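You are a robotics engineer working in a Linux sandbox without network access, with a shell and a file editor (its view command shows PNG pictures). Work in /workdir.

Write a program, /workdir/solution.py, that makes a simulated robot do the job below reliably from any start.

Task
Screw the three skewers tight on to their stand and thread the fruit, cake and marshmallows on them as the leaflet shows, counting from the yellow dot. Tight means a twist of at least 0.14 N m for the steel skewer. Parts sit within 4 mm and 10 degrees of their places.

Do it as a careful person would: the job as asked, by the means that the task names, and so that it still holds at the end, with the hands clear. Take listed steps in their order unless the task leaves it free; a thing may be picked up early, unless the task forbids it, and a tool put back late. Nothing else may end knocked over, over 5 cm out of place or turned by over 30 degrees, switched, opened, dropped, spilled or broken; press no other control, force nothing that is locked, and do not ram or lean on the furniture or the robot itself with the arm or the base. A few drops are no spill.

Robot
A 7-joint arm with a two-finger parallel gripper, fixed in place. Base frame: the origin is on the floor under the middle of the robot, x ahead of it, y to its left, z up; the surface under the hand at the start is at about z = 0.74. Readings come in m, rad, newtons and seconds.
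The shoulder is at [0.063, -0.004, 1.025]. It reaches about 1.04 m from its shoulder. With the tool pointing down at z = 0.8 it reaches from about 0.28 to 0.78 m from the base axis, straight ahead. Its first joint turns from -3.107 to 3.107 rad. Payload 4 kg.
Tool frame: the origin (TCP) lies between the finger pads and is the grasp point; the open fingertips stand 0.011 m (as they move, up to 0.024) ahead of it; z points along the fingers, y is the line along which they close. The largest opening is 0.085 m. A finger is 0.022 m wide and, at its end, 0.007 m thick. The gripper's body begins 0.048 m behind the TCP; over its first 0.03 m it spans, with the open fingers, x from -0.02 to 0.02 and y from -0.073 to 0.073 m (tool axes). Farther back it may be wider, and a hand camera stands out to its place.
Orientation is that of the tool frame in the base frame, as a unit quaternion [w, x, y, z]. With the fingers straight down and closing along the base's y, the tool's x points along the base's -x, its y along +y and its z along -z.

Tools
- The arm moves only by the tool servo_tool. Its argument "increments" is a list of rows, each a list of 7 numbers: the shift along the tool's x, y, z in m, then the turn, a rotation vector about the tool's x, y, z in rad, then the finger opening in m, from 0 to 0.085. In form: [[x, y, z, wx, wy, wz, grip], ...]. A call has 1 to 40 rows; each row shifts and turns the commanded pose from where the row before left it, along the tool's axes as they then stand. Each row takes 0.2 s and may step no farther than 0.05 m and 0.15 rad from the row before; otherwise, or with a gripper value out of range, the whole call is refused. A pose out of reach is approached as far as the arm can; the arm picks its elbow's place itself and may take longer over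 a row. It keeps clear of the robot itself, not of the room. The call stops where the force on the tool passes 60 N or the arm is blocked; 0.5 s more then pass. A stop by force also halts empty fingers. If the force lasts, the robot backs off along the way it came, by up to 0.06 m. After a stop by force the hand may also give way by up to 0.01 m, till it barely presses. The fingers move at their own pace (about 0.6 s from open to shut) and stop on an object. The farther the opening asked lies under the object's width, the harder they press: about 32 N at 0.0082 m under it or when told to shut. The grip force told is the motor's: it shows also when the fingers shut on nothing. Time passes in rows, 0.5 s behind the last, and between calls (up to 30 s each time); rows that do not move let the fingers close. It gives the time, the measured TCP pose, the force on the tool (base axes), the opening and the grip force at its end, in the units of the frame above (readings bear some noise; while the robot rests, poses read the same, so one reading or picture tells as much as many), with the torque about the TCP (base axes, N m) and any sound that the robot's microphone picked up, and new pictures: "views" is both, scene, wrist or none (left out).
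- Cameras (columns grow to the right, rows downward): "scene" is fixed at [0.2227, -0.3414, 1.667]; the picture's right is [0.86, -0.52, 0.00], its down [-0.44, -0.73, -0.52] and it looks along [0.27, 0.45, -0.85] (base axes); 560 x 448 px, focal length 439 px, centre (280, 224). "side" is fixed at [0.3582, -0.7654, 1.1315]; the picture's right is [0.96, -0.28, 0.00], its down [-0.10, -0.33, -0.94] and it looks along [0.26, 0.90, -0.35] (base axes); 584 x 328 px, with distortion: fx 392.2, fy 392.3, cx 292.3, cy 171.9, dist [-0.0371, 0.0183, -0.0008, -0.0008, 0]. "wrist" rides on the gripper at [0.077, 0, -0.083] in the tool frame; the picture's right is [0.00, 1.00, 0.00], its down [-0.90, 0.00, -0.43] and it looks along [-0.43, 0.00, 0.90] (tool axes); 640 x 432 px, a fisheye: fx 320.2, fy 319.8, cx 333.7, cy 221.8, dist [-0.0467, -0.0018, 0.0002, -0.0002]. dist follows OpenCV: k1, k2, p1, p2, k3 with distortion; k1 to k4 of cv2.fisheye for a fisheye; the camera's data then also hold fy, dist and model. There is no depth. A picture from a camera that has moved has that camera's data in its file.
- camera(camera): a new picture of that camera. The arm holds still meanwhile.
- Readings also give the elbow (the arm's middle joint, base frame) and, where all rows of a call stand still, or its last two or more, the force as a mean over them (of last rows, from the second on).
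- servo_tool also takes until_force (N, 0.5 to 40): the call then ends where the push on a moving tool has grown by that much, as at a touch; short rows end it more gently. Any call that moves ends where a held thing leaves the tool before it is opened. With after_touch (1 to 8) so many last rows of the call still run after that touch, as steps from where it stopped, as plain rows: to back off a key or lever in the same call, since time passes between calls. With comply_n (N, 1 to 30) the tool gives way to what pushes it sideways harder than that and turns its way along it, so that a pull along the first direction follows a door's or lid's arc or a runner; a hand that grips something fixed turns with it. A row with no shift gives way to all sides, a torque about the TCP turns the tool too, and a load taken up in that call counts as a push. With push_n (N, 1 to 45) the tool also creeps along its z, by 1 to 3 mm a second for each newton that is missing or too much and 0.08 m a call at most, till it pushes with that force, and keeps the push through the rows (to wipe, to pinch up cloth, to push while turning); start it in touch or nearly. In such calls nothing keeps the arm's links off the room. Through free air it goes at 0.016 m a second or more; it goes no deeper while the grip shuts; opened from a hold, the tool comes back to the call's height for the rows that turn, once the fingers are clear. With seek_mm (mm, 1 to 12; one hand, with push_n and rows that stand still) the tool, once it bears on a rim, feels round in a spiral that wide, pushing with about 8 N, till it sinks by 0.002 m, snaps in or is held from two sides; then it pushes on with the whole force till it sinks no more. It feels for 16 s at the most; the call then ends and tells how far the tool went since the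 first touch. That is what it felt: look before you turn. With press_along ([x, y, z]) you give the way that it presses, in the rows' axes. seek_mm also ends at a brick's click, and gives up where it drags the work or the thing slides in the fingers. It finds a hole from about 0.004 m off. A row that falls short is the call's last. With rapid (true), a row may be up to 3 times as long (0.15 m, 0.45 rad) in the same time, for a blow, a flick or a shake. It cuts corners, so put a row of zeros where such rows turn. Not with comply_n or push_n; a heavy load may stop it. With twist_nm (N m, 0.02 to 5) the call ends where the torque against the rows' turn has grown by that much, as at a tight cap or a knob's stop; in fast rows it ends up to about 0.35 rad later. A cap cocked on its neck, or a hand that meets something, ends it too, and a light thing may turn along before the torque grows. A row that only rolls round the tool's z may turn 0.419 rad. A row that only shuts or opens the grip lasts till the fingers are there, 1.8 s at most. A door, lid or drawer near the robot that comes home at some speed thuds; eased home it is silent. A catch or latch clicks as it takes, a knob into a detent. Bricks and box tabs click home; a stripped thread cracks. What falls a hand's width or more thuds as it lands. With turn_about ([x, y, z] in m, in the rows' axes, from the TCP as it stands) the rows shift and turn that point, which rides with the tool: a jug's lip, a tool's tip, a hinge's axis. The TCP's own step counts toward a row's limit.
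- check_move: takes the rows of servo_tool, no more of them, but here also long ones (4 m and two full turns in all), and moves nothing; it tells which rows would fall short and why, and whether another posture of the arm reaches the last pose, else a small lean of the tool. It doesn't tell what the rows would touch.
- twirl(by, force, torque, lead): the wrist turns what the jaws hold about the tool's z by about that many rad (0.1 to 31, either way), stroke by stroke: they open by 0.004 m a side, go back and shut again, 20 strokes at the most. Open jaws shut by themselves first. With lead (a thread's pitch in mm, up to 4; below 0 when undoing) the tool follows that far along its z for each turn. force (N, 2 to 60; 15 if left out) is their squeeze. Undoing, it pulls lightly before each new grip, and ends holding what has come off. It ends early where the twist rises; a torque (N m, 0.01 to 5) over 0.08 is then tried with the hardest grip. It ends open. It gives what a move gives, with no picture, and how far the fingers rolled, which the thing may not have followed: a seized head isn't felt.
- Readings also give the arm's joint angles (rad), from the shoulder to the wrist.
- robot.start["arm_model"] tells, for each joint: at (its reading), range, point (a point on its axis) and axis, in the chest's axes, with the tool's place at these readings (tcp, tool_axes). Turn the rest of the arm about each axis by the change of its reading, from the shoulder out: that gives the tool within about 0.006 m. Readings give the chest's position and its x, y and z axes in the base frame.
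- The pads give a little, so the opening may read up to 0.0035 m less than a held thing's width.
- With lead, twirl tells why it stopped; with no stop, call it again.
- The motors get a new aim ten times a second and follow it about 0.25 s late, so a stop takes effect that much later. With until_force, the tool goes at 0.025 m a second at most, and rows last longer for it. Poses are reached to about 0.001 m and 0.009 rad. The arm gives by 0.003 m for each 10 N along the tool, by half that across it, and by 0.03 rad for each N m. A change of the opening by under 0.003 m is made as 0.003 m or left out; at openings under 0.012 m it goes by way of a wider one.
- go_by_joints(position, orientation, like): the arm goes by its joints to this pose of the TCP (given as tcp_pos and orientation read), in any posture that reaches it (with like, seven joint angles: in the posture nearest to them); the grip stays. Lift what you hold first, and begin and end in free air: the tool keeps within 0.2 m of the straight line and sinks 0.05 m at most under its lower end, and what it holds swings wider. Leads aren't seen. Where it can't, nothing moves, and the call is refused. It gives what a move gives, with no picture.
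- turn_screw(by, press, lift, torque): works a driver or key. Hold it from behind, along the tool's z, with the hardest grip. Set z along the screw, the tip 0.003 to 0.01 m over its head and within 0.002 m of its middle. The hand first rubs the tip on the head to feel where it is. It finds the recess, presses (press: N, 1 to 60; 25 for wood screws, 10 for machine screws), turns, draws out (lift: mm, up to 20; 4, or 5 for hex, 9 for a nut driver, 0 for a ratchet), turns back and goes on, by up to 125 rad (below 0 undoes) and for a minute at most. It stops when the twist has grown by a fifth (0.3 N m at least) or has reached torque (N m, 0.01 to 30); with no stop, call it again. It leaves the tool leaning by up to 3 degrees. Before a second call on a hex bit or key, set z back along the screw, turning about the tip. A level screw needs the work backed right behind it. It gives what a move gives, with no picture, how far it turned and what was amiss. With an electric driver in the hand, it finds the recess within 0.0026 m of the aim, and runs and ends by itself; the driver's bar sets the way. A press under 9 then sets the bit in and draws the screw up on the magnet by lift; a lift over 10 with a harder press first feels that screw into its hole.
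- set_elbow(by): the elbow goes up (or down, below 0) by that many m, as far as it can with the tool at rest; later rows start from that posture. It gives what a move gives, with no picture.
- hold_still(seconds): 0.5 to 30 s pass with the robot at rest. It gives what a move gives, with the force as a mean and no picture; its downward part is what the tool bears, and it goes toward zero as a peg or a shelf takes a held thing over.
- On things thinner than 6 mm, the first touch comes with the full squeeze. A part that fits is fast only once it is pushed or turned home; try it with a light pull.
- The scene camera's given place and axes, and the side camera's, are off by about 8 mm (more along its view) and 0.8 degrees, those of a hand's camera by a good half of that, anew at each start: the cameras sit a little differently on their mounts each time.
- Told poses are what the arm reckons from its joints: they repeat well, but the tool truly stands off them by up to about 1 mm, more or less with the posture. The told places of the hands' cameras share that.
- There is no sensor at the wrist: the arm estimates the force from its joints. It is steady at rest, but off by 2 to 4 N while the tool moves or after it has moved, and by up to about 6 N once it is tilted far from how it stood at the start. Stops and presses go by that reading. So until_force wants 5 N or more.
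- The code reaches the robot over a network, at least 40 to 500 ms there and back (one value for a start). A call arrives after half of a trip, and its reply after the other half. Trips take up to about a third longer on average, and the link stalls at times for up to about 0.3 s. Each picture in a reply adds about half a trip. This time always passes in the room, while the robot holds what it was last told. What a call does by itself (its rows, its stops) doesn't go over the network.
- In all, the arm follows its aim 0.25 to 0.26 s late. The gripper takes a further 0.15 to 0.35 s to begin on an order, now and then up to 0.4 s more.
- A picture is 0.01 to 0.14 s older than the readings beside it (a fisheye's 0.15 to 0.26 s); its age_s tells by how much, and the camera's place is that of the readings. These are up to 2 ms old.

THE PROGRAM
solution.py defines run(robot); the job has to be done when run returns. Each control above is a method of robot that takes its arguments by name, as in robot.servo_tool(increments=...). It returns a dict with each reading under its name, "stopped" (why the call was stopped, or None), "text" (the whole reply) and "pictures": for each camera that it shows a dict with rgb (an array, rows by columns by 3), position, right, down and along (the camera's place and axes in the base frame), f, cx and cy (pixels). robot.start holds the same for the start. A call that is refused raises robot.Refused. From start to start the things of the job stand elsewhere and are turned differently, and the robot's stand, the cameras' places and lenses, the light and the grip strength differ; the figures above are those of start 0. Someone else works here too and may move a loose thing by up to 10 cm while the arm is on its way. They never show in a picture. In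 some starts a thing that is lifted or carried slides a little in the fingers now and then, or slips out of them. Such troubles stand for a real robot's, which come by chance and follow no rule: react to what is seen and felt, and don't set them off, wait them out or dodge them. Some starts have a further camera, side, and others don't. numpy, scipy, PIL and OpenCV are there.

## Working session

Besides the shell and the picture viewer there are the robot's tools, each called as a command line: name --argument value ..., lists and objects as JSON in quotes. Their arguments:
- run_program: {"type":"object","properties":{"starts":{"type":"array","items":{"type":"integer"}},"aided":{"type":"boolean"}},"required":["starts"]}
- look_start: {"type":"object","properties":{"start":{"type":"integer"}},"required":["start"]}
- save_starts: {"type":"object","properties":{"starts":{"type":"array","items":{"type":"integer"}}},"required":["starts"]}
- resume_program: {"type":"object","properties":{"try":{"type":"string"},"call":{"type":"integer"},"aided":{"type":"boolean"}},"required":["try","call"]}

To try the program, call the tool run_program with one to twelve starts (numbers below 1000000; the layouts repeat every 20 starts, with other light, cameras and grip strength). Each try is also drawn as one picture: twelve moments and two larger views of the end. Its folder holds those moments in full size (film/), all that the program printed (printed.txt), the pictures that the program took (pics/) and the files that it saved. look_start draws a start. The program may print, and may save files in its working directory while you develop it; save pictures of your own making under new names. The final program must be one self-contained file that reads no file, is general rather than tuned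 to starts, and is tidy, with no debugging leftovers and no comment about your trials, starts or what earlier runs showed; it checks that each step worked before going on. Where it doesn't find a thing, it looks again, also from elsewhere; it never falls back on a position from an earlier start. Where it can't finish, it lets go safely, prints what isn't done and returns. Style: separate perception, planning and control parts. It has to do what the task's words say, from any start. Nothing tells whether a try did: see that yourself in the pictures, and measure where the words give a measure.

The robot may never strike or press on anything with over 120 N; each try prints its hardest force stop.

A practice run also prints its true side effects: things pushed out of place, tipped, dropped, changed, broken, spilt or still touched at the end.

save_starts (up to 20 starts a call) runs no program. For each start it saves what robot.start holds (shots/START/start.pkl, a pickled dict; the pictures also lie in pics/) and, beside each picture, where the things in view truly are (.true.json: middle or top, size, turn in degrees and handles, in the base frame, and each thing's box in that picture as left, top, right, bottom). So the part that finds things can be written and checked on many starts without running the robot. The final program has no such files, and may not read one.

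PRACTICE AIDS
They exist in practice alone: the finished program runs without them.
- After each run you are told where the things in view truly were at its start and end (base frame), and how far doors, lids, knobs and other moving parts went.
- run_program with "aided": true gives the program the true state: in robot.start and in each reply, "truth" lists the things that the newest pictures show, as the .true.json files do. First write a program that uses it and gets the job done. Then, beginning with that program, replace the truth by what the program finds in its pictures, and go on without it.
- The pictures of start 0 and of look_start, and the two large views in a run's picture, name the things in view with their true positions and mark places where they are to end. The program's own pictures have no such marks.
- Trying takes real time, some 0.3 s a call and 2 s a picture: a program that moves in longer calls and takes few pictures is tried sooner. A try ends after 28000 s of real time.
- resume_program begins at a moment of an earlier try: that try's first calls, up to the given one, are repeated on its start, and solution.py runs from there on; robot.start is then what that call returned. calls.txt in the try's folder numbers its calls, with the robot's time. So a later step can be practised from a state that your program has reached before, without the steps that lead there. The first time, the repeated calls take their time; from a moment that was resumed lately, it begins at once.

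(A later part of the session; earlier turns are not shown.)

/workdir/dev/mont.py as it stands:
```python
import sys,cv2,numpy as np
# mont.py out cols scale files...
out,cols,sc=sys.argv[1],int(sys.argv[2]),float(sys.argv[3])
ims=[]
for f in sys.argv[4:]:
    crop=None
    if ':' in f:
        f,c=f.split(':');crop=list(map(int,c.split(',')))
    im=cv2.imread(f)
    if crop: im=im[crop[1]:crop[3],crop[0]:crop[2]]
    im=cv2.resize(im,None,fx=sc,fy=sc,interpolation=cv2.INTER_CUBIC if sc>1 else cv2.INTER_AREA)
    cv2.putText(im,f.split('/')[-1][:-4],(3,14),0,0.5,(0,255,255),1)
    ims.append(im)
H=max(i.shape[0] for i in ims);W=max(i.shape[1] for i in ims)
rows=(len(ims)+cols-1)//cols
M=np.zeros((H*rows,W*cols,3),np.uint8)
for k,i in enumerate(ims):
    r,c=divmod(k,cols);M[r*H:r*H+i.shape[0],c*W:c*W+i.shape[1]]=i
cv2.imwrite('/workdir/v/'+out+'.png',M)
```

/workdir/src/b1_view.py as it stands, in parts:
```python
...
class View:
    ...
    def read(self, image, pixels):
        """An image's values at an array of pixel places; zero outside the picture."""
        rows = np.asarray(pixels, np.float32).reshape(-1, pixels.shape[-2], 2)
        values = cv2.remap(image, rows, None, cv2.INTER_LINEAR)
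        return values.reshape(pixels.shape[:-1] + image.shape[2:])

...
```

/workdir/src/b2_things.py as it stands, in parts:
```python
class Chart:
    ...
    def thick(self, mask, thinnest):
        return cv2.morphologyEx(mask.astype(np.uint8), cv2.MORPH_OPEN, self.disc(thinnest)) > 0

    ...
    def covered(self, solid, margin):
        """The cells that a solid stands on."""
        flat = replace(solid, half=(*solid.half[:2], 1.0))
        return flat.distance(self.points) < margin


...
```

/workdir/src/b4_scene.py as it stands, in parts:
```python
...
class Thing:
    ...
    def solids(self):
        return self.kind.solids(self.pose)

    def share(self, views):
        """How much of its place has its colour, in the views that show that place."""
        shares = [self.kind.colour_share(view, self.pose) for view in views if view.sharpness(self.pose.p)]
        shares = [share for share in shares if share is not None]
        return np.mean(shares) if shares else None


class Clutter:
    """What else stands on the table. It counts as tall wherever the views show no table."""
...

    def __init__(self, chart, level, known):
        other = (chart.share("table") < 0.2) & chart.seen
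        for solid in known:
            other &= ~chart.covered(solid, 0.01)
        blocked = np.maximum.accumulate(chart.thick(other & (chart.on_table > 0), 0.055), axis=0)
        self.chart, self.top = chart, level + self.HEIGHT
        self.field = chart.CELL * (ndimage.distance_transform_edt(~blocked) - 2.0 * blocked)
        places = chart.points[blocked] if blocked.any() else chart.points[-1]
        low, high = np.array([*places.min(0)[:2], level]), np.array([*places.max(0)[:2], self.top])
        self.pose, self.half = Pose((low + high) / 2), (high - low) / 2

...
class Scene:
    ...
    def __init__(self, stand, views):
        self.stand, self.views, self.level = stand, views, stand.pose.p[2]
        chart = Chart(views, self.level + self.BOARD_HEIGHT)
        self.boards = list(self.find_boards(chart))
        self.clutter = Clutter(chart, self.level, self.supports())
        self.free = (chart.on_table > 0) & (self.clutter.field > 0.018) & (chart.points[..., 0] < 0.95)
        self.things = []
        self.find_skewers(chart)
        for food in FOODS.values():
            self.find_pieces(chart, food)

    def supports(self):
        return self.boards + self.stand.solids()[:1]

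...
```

View /workdir/v/a.png

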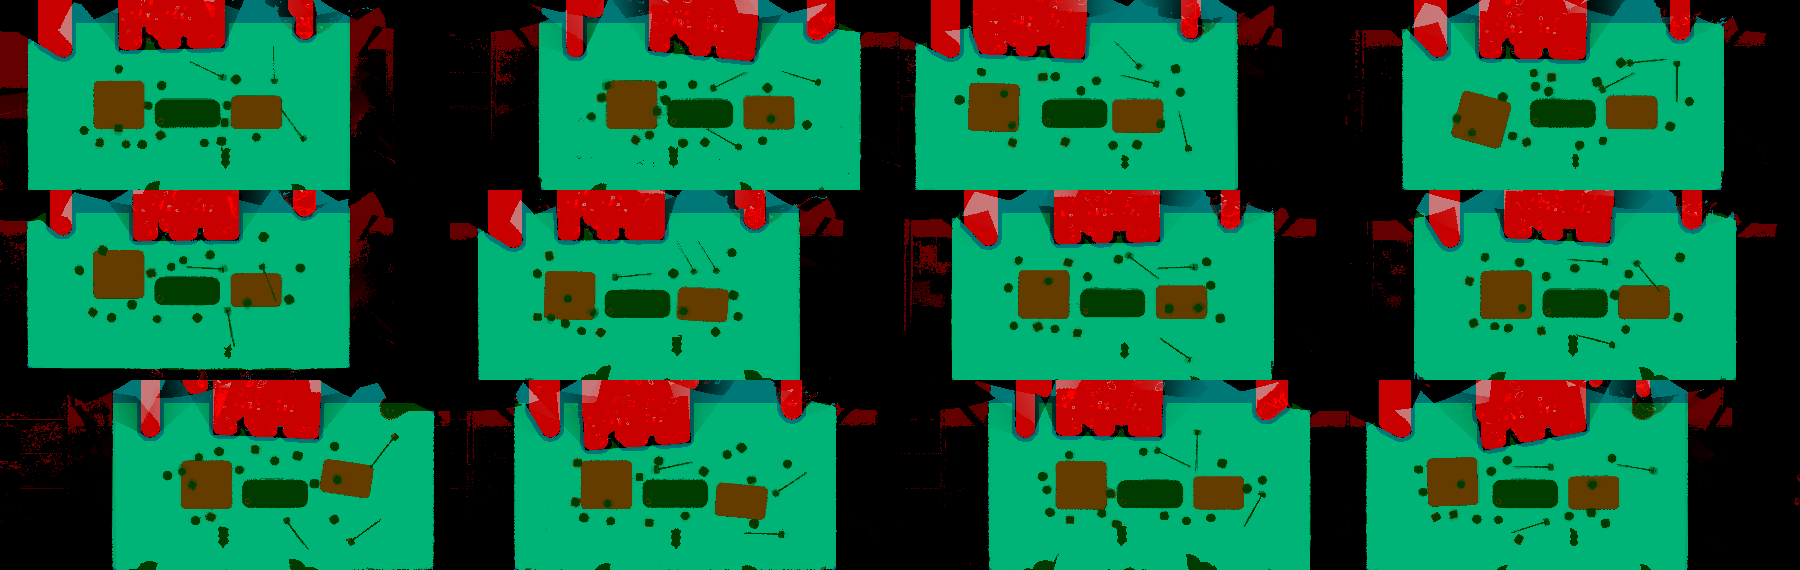

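```bash
cd /workdir; python3 - <<'EOF'
s=open('src/b4_scene.py').read()
a=s.index('    def __init__(self, chart, level, known):');b=s.index('        self.chart, self.top')
s=s[:a]+'''    def __init__(self, chart, level, stand):
        far = chart.points[..., 0] > 0.9
        other = (chart.share("table") + chart.share("board") < 0.3) & (chart.seen | far)
        other &= (np.maximum.accumulate(chart.on_table, axis=0) > 0) & ~chart.covered(stand.solids()[0], 0.01)
        other = chart.thick(~chart.thick(~other, 0.016), 0.055)
        blocked = ndimage.binary_propagation(other & far, mask=other)
'''+s[b:]
s=s.replace('Clutter(chart, self.level, self.supports())','Clutter(chart, self.level, stand)')
s=s.replace(' & (chart.points[..., 0] < 0.95)','')
open('src/b4_scene.py','w').write(s)
EOF
python3 dev/t15.py 2>&1 | grep -E 'start|EXTRA|MISS'; cat dev/e7.py dev/e8.py dev/e9.py; for r in 010 011 014 015; do echo == $r; cut -c1-330 runs/${r}_start0/printed.txt | tail -22; done
```

```text
start 0 t 1.8 18 boards [[136.0, 204.0], [196.0, 206.0]] skewers [1.29, 1.22, 0.87]
start 1 t 2.0 18 boards [[136.0, 206.0], [196.0, 204.0]] skewers [1.34, 1.27, 1.26]
start 2 t 1.4 18 boards [[136.0, 206.0], [196.0, 203.0]] skewers [1.38, 1.31, 1.0]
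start 3 t 2.5 18 boards [[196.0, 207.0], [136.0, 206.0]] skewers [1.35, 1.32, 1.3]
start 4 t 2.7 18 boards [[138.0, 204.0], [194.0, 202.0]] skewers [1.27, 1.21, 1.06]
start 6 t 1.7 18 boards [[137.0, 204.0], [198.0, 203.0]] skewers [1.34, 1.07, 0.86]
start 7 t 1.9 18 boards [[134.0, 204.0], [196.0, 204.0]] skewers [1.35, 1.35, 1.24]
start 8 t 1.5 18 boards [[136.0, 204.0], [196.0, 204.0]] skewers [1.33, 1.33, 1.26]
start 10 t 1.6 19 boards [[196.0, 204.0], [137.0, 204.0]] skewers [1.41, 1.25, 1.08, 0.9]
start 11 t 1.4 18 boards [[138.0, 207.0], [196.0, 206.0]] skewers [1.4, 1.34, 1.27]
start 13 t 1.3 18 boards [[134.0, 204.0], [196.0, 204.0]] skewers [1.41, 1.35, 1.32]
start 18 t 1.2 18 boards [[136.0, 204.0], [196.0, 203.0]] skewers [1.36, 1.33, 1.19]
def tell(A,tag):
    r=A.wait(0.6); t=[t for t in A.robot.camera(camera='side')['truth'] if 'skewer' in t['name']]
    x=A.pose.R[:,0] if abs(A.pose.R[2,2])>0.99 else A.pose.R[:,2]
    print(tag,'az %.1f'%np.degrees(np.arctan2(x[1],x[0])),r['wrist_torque'],r['mean force'],r['grip_width'],r['gripper_force'],[(a['centre'],a['yaw']) for a in t],[l for l in r['text'].split('\n') if 'sound' in l or 'hear' in l])
def run(robot):
    A=Arm(robot); A.opening=0.0127
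    print(A.joints)
    A.servo([[0,0,0,0,0,-0.4,A.opening]]*7); print(A.joints)
    tell(A,'open')
    for k in range(3):
        A.servo([[0,0,0,0,0,0.1,A.opening]]); tell(A,'free')
    A.set_opening(0); tell(A,'shut')
    for k in range(10):
        A.servo([[0,0,0,0,0,0.08,A.opening]]); tell(A,'turn')
    A.set_opening(0.02); tell(A,'open')
    rod=np.array([0.586,0.150])
    mv(A,A.pose.p+[0,0,0.07])
    sol=TABLE+[cylinder([*rod[:2],0.75],[*rod[:2],0.925],0.003)]
    R=tool_axes(0.5,np.radians(50)); p=np.array([*rod,0.770])-0.008*R[:,2]
    A.set_opening(0.05)
    go(A,p-0.08*R[:,2],R,sol); mv(A,p,R); pic(A); pic(A,'side'); tell(A,'at')
    A.set_opening(0); tell(A,'shut')
    for k in range(14):
        T=turn([0,0,-0.05]); c=np.array([*rod,0.77])
        mv(A,c+T@(A.pose.p-c),T@A.pose.R); tell(A,'knob')
    pic(A);pic(A,'side')
    A.set_opening(0.05); tell(A,'open')
    save()
def tell(A,tag,n=16):
    T=[]
    for i in range(n): r=A.wait(0.5); T.append(r['wrist_torque'])
    T=np.array(T)
    t=[t for t in A.robot.camera(camera='side')['truth'] if 'skewer' in t['name']]
    x=A.pose.R[:,0] if abs(A.pose.R[2,2])>0.99 else A.pose.R[:,2]
    print(tag,'az %.1f'%np.degrees(np.arctan2(x[1],x[0])),T.mean(0).round(2),T.std(0).round(2),r['mean force'],r['grip_width'],r['gripper_force'],[(a['centre'],a['yaw']) for a in t])
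def run(robot):
    A=Arm(robot); A.opening=0.0127
    rod=np.array([0.586,0.150])
    mv(A,A.pose.p+[0,0,0.07])
    sol=TABLE+[cylinder([*rod[:2],0.75],[*rod[:2],0.925],0.003)]
    R=tool_axes(-0.3,np.radians(55)); p=np.array([*rod,0.7595])-R@[-0.011,0,0.0235]
    A.set_opening(0.045)
    go(A,p-0.02*R[:,2]+[0,0,0.03],R,sol); mv(A,p-0.02*R[:,2],R); mv(A,p,R); pic(A); pic(A,'side'); tell(A,'at')
    A.set_opening(0); tell(A,'shut')
    for k in range(9):
        T=turn([0,0,-0.08]); c=np.array([*rod,0.77])
        r=mv(A,c+T@(A.pose.p-c),T@A.pose.R); print(brief(r)[-60:]); tell(A,'knob')
    pic(A);pic(A,'side')
    A.set_opening(0.045); tell(A,'open')
    save()
def tell(A,tag,look=True):
    r=A.reply
    t=[t for t in A.robot.camera(camera='side')['truth'] if 'skewer' in t['name']] if look else []
    x=A.pose.R[:,0] if abs(A.pose.R[2,2])>0.99 else A.pose.R[:,2]
    print(tag,'az %.1f'%np.degrees(np.arctan2(x[1],x[0])),r['tcp_pos'],r['wrist_torque'],r['force'],r['grip_width'],r['gripper_force'],[(a['centre'],a['yaw']) for a in t],(r['stopped'] or '')[:70])
def swing(A,c,by,n,**k):
    a=A.pose.R.T@UP
    return A.servo([[0,0,0,*(a*by/n),A.opening]]*n,turn_about=[float(v) for v in A.pose.local(c)],**k)
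def run(robot):
    A=Arm(robot); A.opening=0.0127
    rod=np.array([0.586,0.150]); c=np.array([*rod,0.77])
    A.set_opening(0); A.wait(0.5); tell(A,'rod',0)
    for k in range(5):
        A.servo([[0,0,0.001,0,0,0,0]]*3); tell(A,'push',0)
    A.set_opening(0.0127)
    mv(A,A.pose.p+[0,0,0.07])
    sol=TABLE+[cylinder([*rod[:2],0.75],[*rod[:2],0.925],0.003)]
    R=tool_axes(-0.3,np.radians(55)); p=np.array([*rod,0.7595])-R@[-0.011,0,0.0235]
    A.set_opening(0.045)
    go(A,p-0.02*R[:,2]+[0,0,0.03],R,sol); mv(A,p-0.02*R[:,2],R); mv(A,p,R); tell(A,'at')
    swing(A,c,-0.6,20,twist_nm=0.15); tell(A,'free twist',0)
    for k in range(3):
        swing(A,c,wrap(-0.3-np.arctan2(A.pose.R[1,2],A.pose.R[0,2])),8); tell(A,'back',0)
        A.set_opening(0); tell(A,'shut',0)
        swing(A,c,-0.6,20,twist_nm=[0.2,0.3,0.45][k]); tell(A,'twist')
        A.set_opening(0.045); tell(A,'open',0)
    save()
== 010
t: 14.8 | tcp_pos: [0.7139, 0.0445, 0.9196] | force: [-1.1, -0.1, -1.9] | wrist_torque: [0.0, -0.04, 0.0] | grip_width: 0.0048 | gripper_force: 29.5
go [0.569 0.159 0.912] strain 0.41 [ 0.88  0.82  0.    1.95 -1.61 -1.21  0.39] 27.8 [ 0.0003 -0.0001  0.0005] None
  slide: stopped in row 6: the force on the tool changed by as much as was asked; the commanded pose now lies on the row's line, as far along as the tool got
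0.0 0.0 [-0.0005 -0.0003  0.0009] [-0.5, -0.5, 2.1]
  slide: stopped in row 10: the force on the tool changed by as much as was asked; the commanded pose now lies on the row's line, as far along as the tool got
0.002 0 [ 0.001   0.0016 -0.0061] [-2.1, -0.2, 1.4]
  slide: stopped in row 6: the force on the tool changed by as much as was asked; the commanded pose now lies on the row's line, as far along as the tool got
-0.002 0 [-0.0015 -0.      0.0011] [0.3, -0.9, 1.0]
  slide: stopped in row 9: the force on the tool changed by as much as was asked; the commanded pose now lies on the row's line, as far along as the tool got
0 0.002 [ 0.0008  0.0016 -0.0059] [1.7, -2.1, 1.9]
  slide: stopped in row 7: the force on the tool changed by as much as was asked; the commanded pose now lies on the row's line, as far along as the tool got
0 -0.002 [-0.0002 -0.002   0.0013] [0.2, -0.8, 2.3]
  slide: stopped in row 6: the force on the tool changed by as much as was asked; the commanded pose now lies on the row's line, as far along as the tool got
0.004 0 [ 0.0041 -0.0001  0.0016] [-0.6, -0.6, 1.0]
  slide: stopped in row 6: the force on the tool changed by as much as was asked; the commanded pose now lies on the row's line, as far along as the tool got
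-0.004 0 [-0.0037 -0.      0.0014] [-0.2, -0.2, 1.4]
  slide: stopped in row 7: the force on the tool changed by as much as was asked; the commanded pose now lies on the row's line, as far along as the tool got
0 0.004 [-0.0008  0.0036  0.0002] [0.8, -2.8, -0.3]
  slide: stopped in row 6: the force on the tool changed by as much as was asked; the commanded pose now lies on the row's line, as far along as the tool got
0 -0.004 [-0.0001 -0.004   0.0012] [0.3, -0.4, 0.8]
  slide: stopped in row 7: the force on the tool changed by as much as was asked; the commanded pose now lies on the row's line, as far along as the tool got
0 0 [-0.0002  0.0009 -0.0006] [0.3, -1.0, -1.9]
== 011
rod [0.58619013 0.14967811 0.79892748]
go [0.586 0.15  0.96 ] strain 0.0 [ 0.28  0.63  0.    1.25  0.    1.26 -0.03] 66.0 [ 0.      0.0001 -0.0001] None
t: 132.6 | tcp_pos: [0.5857, 0.1502, 0.8929] | force: [0.7, -0.1, 0.9] | mean force: [0.74, -0.06, 0.36] | wrist_torque: [0.03, 0.29, -0.06] | grip_width: 0.0127 | gripper_force: 0.0 | fingers rolled: 15.882 | strokes: 6
['stopped', 'text', 't', 'tcp_pos', 'orientation', 'force', 'mean force', 'wrist_torque', 'grip_width', 'gripper_force', 'joint angles', 'elbow', 'chest position', 'chest axes', 'fingers rolled', 'strokes', 'truth', 'pictures']
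t: 193.7 | tcp_pos: [0.5865, 0.1508, 0.8929] | force: [1.6, 0.6, 0.1] | mean force: [1.87, -0.05, 0.05] | wrist_torque: [-0.04, 0.42, -0.13] | grip_width: 0.0127 | gripper_force: 0.1 | fingers rolled: 12.566 | strokes: 5
['stopped', 'text', 't', 'tcp_pos', 'orientation', 'force', 'mean force', 'wrist_torque', 'grip_width', 'gripper_force', 'joint angles', 'elbow', 'chest position', 'chest axes', 'fingers rolled', 'strokes', 'truth', 'pictures']
== 014
rod az -176.2 [0.5869, 0.15, 0.8929] [-0.01, 0.39, -0.06] [1.7, -1.7, 0.1] 0.0048 29.5 [] 
push az -176.2 [0.5869, 0.15, 0.8929] [-0.06, 0.46, -0.05] [-0.9, -2.4, 5.3] 0.0048 29.3 [] 
push az -176.2 [0.587, 0.15, 0.8929] [-0.07, 0.54, -0.05] [-2.3, -2.8, 10.3] 0.0048 29.8 [] 
push az -176.2 [0.5869, 0.15, 0.8929] [-0.07, 0.57, -0.06] [-3.9, -3.0, 15.2] 0.0048 29.3 [] 
push az -176.2 [0.5871, 0.15, 0.8921] [-0.15, 0.44, -0.17] [-5.1, -3.3, 18.8] 0.0048 29.9 [] 
push az -176.2 [0.5878, 0.1498, 0.8898] [-0.33, 0.51, 0.12] [-3.0, -2.7, 19.7] 0.0048 29.8 [] 
go [0.558 0.159 0.823] strain 0.19 [ 0.74  0.82  0.    2.2  -1.12 -0.9   0.14] 225.3 [0.0002 0.0006 0.    ] None
at az -17.3 [0.5732, 0.1531, 0.7824] [0.18, 0.48, 0.19] [-0.8, -0.8, 1.8] 0.0449 0.1 [([0.586, 0.15, 0.837], -160.0)] 
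free twist az -51.5 [0.5765, 0.1603, 0.7825] [0.15, 0.14, 0.07] [-0.4, -1.2, -0.8] 0.0449 0.1 [] 
back az -17.3 [0.5734, 0.1532, 0.7835] [0.08, 0.18, -0.07] [0.5, 0.2, 0.3] 0.0449 0.1 [] 
shut az -17.2 [0.5735, 0.1537, 0.7832] [0.11, 0.31, -0.03] [2.2, 1.9, 0.5] 0.0295 31.1 [] 
twist az -39.0 [0.5741, 0.1589, 0.7834] [0.04, 0.0, 0.02] [0.2, 0.3, -0.4] 0.0288 30.3 [([0.586, 0.15, 0.837], -175.0)] stopped in row 14: the torque grew by the amount asked; the commanded 
open az -39.0 [0.5741, 0.1589, 0.7834] [-0.01, 0.03, 0.05] [0.1, -1.1, -0.5] 0.0456 0.0 [] 
back az -17.2 [0.5716, 0.1541, 0.7833] [0.06, 0.08, -0.16] [1.9, -0.6, 0.1] 0.0456 0.0 [] 
shut az -17.2 [0.5718, 0.1542, 0.7831] [0.12, 0.09, -0.04] [2.1, 0.2, 0.0] 0.0295 32.1 [] 
twist az -20.6 [0.5721, 0.155, 0.7831] [0.25, 0.28, 0.05] [1.9, -0.5, 0.7] 0.0295 31.9 [([0.586, 0.15, 0.837], -178.0)] stopped in row 3: the torque grew by the amount asked; the commanded p
open az -20.6 [0.5721, 0.155, 0.7832] [0.26, 0.28, 0.03] [1.8, -1.1, 0.7] 0.0451 0.0 [] 
back az -17.1 [0.5719, 0.1539, 0.7829] [0.07, 0.37, -0.06] [0.3, -0.7, 1.7] 0.0451 0.1 [] 
shut az -17.1 [0.5719, 0.1541, 0.783] [-0.04, 0.32, -0.07] [0.4, -0.3, 1.6] 0.0293 32.0 [] 
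twist az -23.0 [0.5724, 0.1558, 0.7829] [0.24, 0.17, -0.05] [0.5, -1.0, 2.3] 0.0293 31.9 [([0.586, 0.15, 0.837], 176.0)] stopped in row 5: the torque grew by the amount asked; the commanded p
open az -23.0 [0.5724, 0.1558, 0.7829] [0.3, 0.18, -0.1] [0.2, -1.0, 1.7] 0.0449 0.0 [] 
== 015
go [0.757 0.422 0.849] strain 0.0 [ 0.55  1.06  0.    0.88  0.02  0.68 -0.04] 429.5 [-0.0004 -0.0001 -0.0001] None
marsh off [-0.0027  0.      0.0167] (0.0281, 1.1, [2.6, 0.3, 1.7], None)
(0.0281, 1.0, [2.6, 0.3, 1.8], None)
lifted (0.0281, 1.1, [2.2, -0.1, 0.7], None)
[0.761, 0.424, 0.833] -11.0 0 [-0.0039 -0.0005  0.0162]
go [0.51  0.15  0.966] strain 0.17 [ 0.47  0.22  0.    2.05  0.54  0.46 -0.91] 449.1 [ 0.0003 -0.0003 -0.0005] None
[0.515, 0.15, 0.95] -41.0 0 [-0.0036 -0.0003  0.0157]
down (0.0281, 0.3, [0.6, -0.3, 2.9], None)
[0.586, 0.149, 0.857] -41.0 0 [-0.005   0.0009  0.0174]
49] | wrist_torque: [0.12, 0.26, 0.15] | grip_width: 0.0449 | gripper_force: 0.0
END [0.586, 0.149, 0.857] -41.0 0 [0.844, 0.87]
go [0.692 0.253 0.849] strain 0.18 [ 0.49  0.79  0.    1.48  0.56  0.46 -0.94] 473.3 [ 0.0002  0.0003 -0.0005] None
straw off [-0.0022  0.      0.0159] (0.03, 0.8, [1.1, 0.4, 1.4], None)
(0.03, 0.5, [1.2, 0.4, 1.4], None)
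lifted (0.03, 1.5, [1.4, -0.4, -0.5], None)
[0.699, 0.253, 0.833] -166.0 0 [-0.002  -0.0001  0.017 ]
go [0.51  0.15  0.965] strain 0.17 [ 0.47  0.22  0.    2.05  0.54  0.45 -0.91] 491.1 [ 0.     -0.0002 -0.0009] None
[0.516, 0.15, 0.949] -166.0 0 [-0.0023 -0.0002  0.016 ]
down (0.0295, 0.1, [1.5, -0.3, 2.0], None)
[0.585, 0.149, 0.884] -156.0 0 [-0.0039  0.0004  0.0175]
9] | wrist_torque: [0.09, 0.59, -0.01] | grip_width: 0.0449 | gripper_force: 0.1
END [0.585, 0.149, 0.884] -156.0 0 [0.87, 0.898]
```

View /workdir/v/a.png

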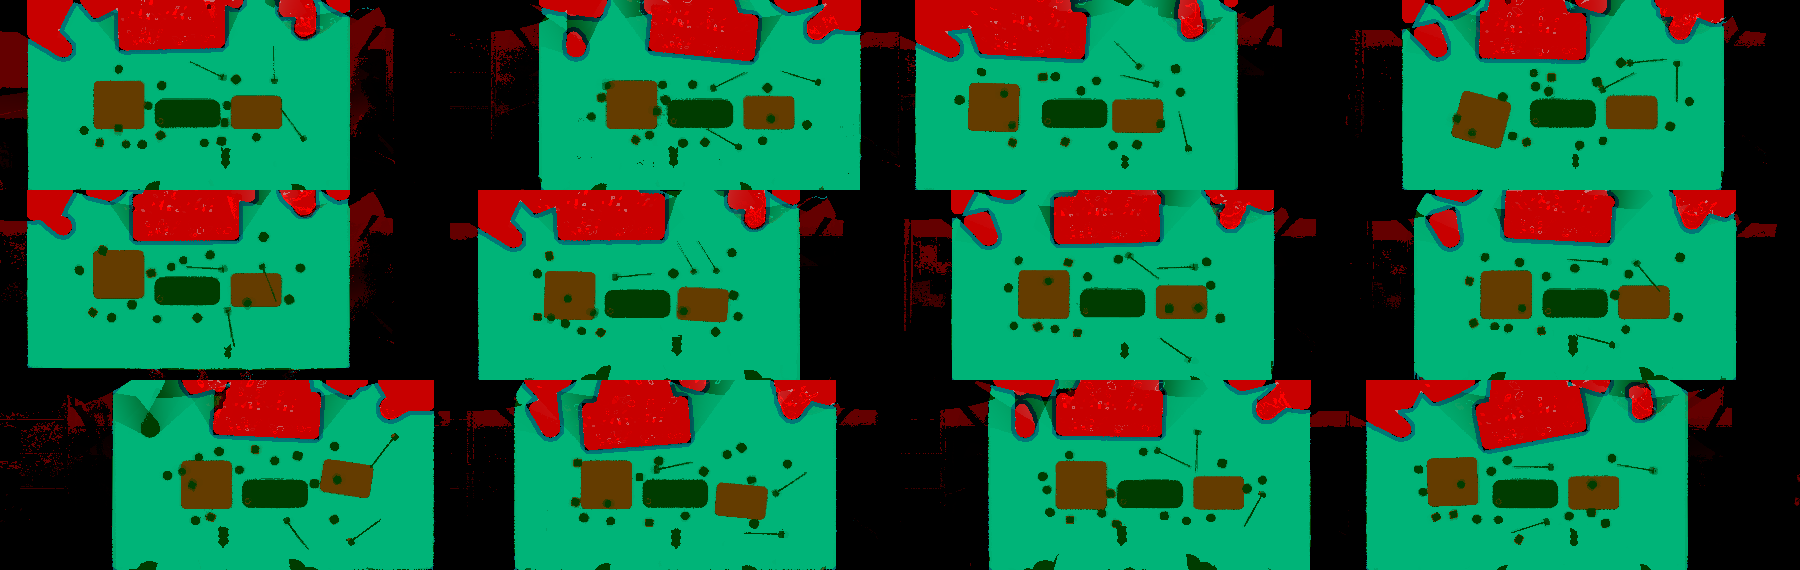

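```bash
cd /workdir; sed -i 's/blocked = ndimage.binary_propagation(other & far, mask=other)/blocked = ndimage.binary_propagation(other \& (chart.points[..., 0] > 0.83), mask=other)/' src/b4_scene.py
cat dev/e6.py; ls runs/010_start0/pics/*wrist.png runs/011_start0/pics/*wrist.png;  python3 dev/mont.py a 3 0.95 $(ls runs/010_start0/pics/*wrist.png | tail -n +2 | head -6) $(ls runs/011_start0/pics/*wrist.png | tail -n +2 | head -3)
```

```text
def run(robot):
    A=Arm(robot); A.opening=0
    rod=A.pose.apply([0,0,0.02]); print('rod',rod)
    A.set_opening(0.03); pic(A); pic(A,'side')
    mv(A,A.pose.p-0.06*A.pose.axis); pic(A); pic(A,'side')
    R=tool_axes(0.25,0)
    sol=TABLE+[cylinder([*rod[:2],0.75],[*rod[:2],0.925],0.003)]
    go(A,[*rod[:2],0.96],R,sol); pic(A); pic(A,'side')
    mv(A,[*rod[:2],0.895],R); pic(A); pic(A,'side')
    for k in range(2):
        r=A.note(robot.twirl(by=31,force=20,torque=0.17,lead=1.0)); print(brief(r)); print([k for k in r]); pic(A); pic(A,'side')
    save()
runs/010_start0/pics/000_wrist.png
runs/010_start0/pics/009_wrist.png
runs/010_start0/pics/015_wrist.png
runs/010_start0/pics/019_wrist.png
runs/010_start0/pics/027_wrist.png
runs/010_start0/pics/034_wrist.png
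runs/010_start0/pics/041_wrist.png
runs/010_start0/pics/049_wrist.png
runs/010_start0/pics/056_wrist.png
runs/010_start0/pics/064_wrist.png
runs/010_start0/pics/071_wrist.png
runs/010_start0/pics/078_wrist.png
runs/010_start0/pics/085_wrist.png
runs/010_start0/pics/093_wrist.png
runs/011_start0/pics/036_wrist.png
runs/011_start0/pics/040_wrist.png
runs/011_start0/pics/048_wrist.png
runs/011_start0/pics/051_wrist.png
runs/011_start0/pics/055_wrist.png
runs/011_start0/pics/059_wrist.png
```

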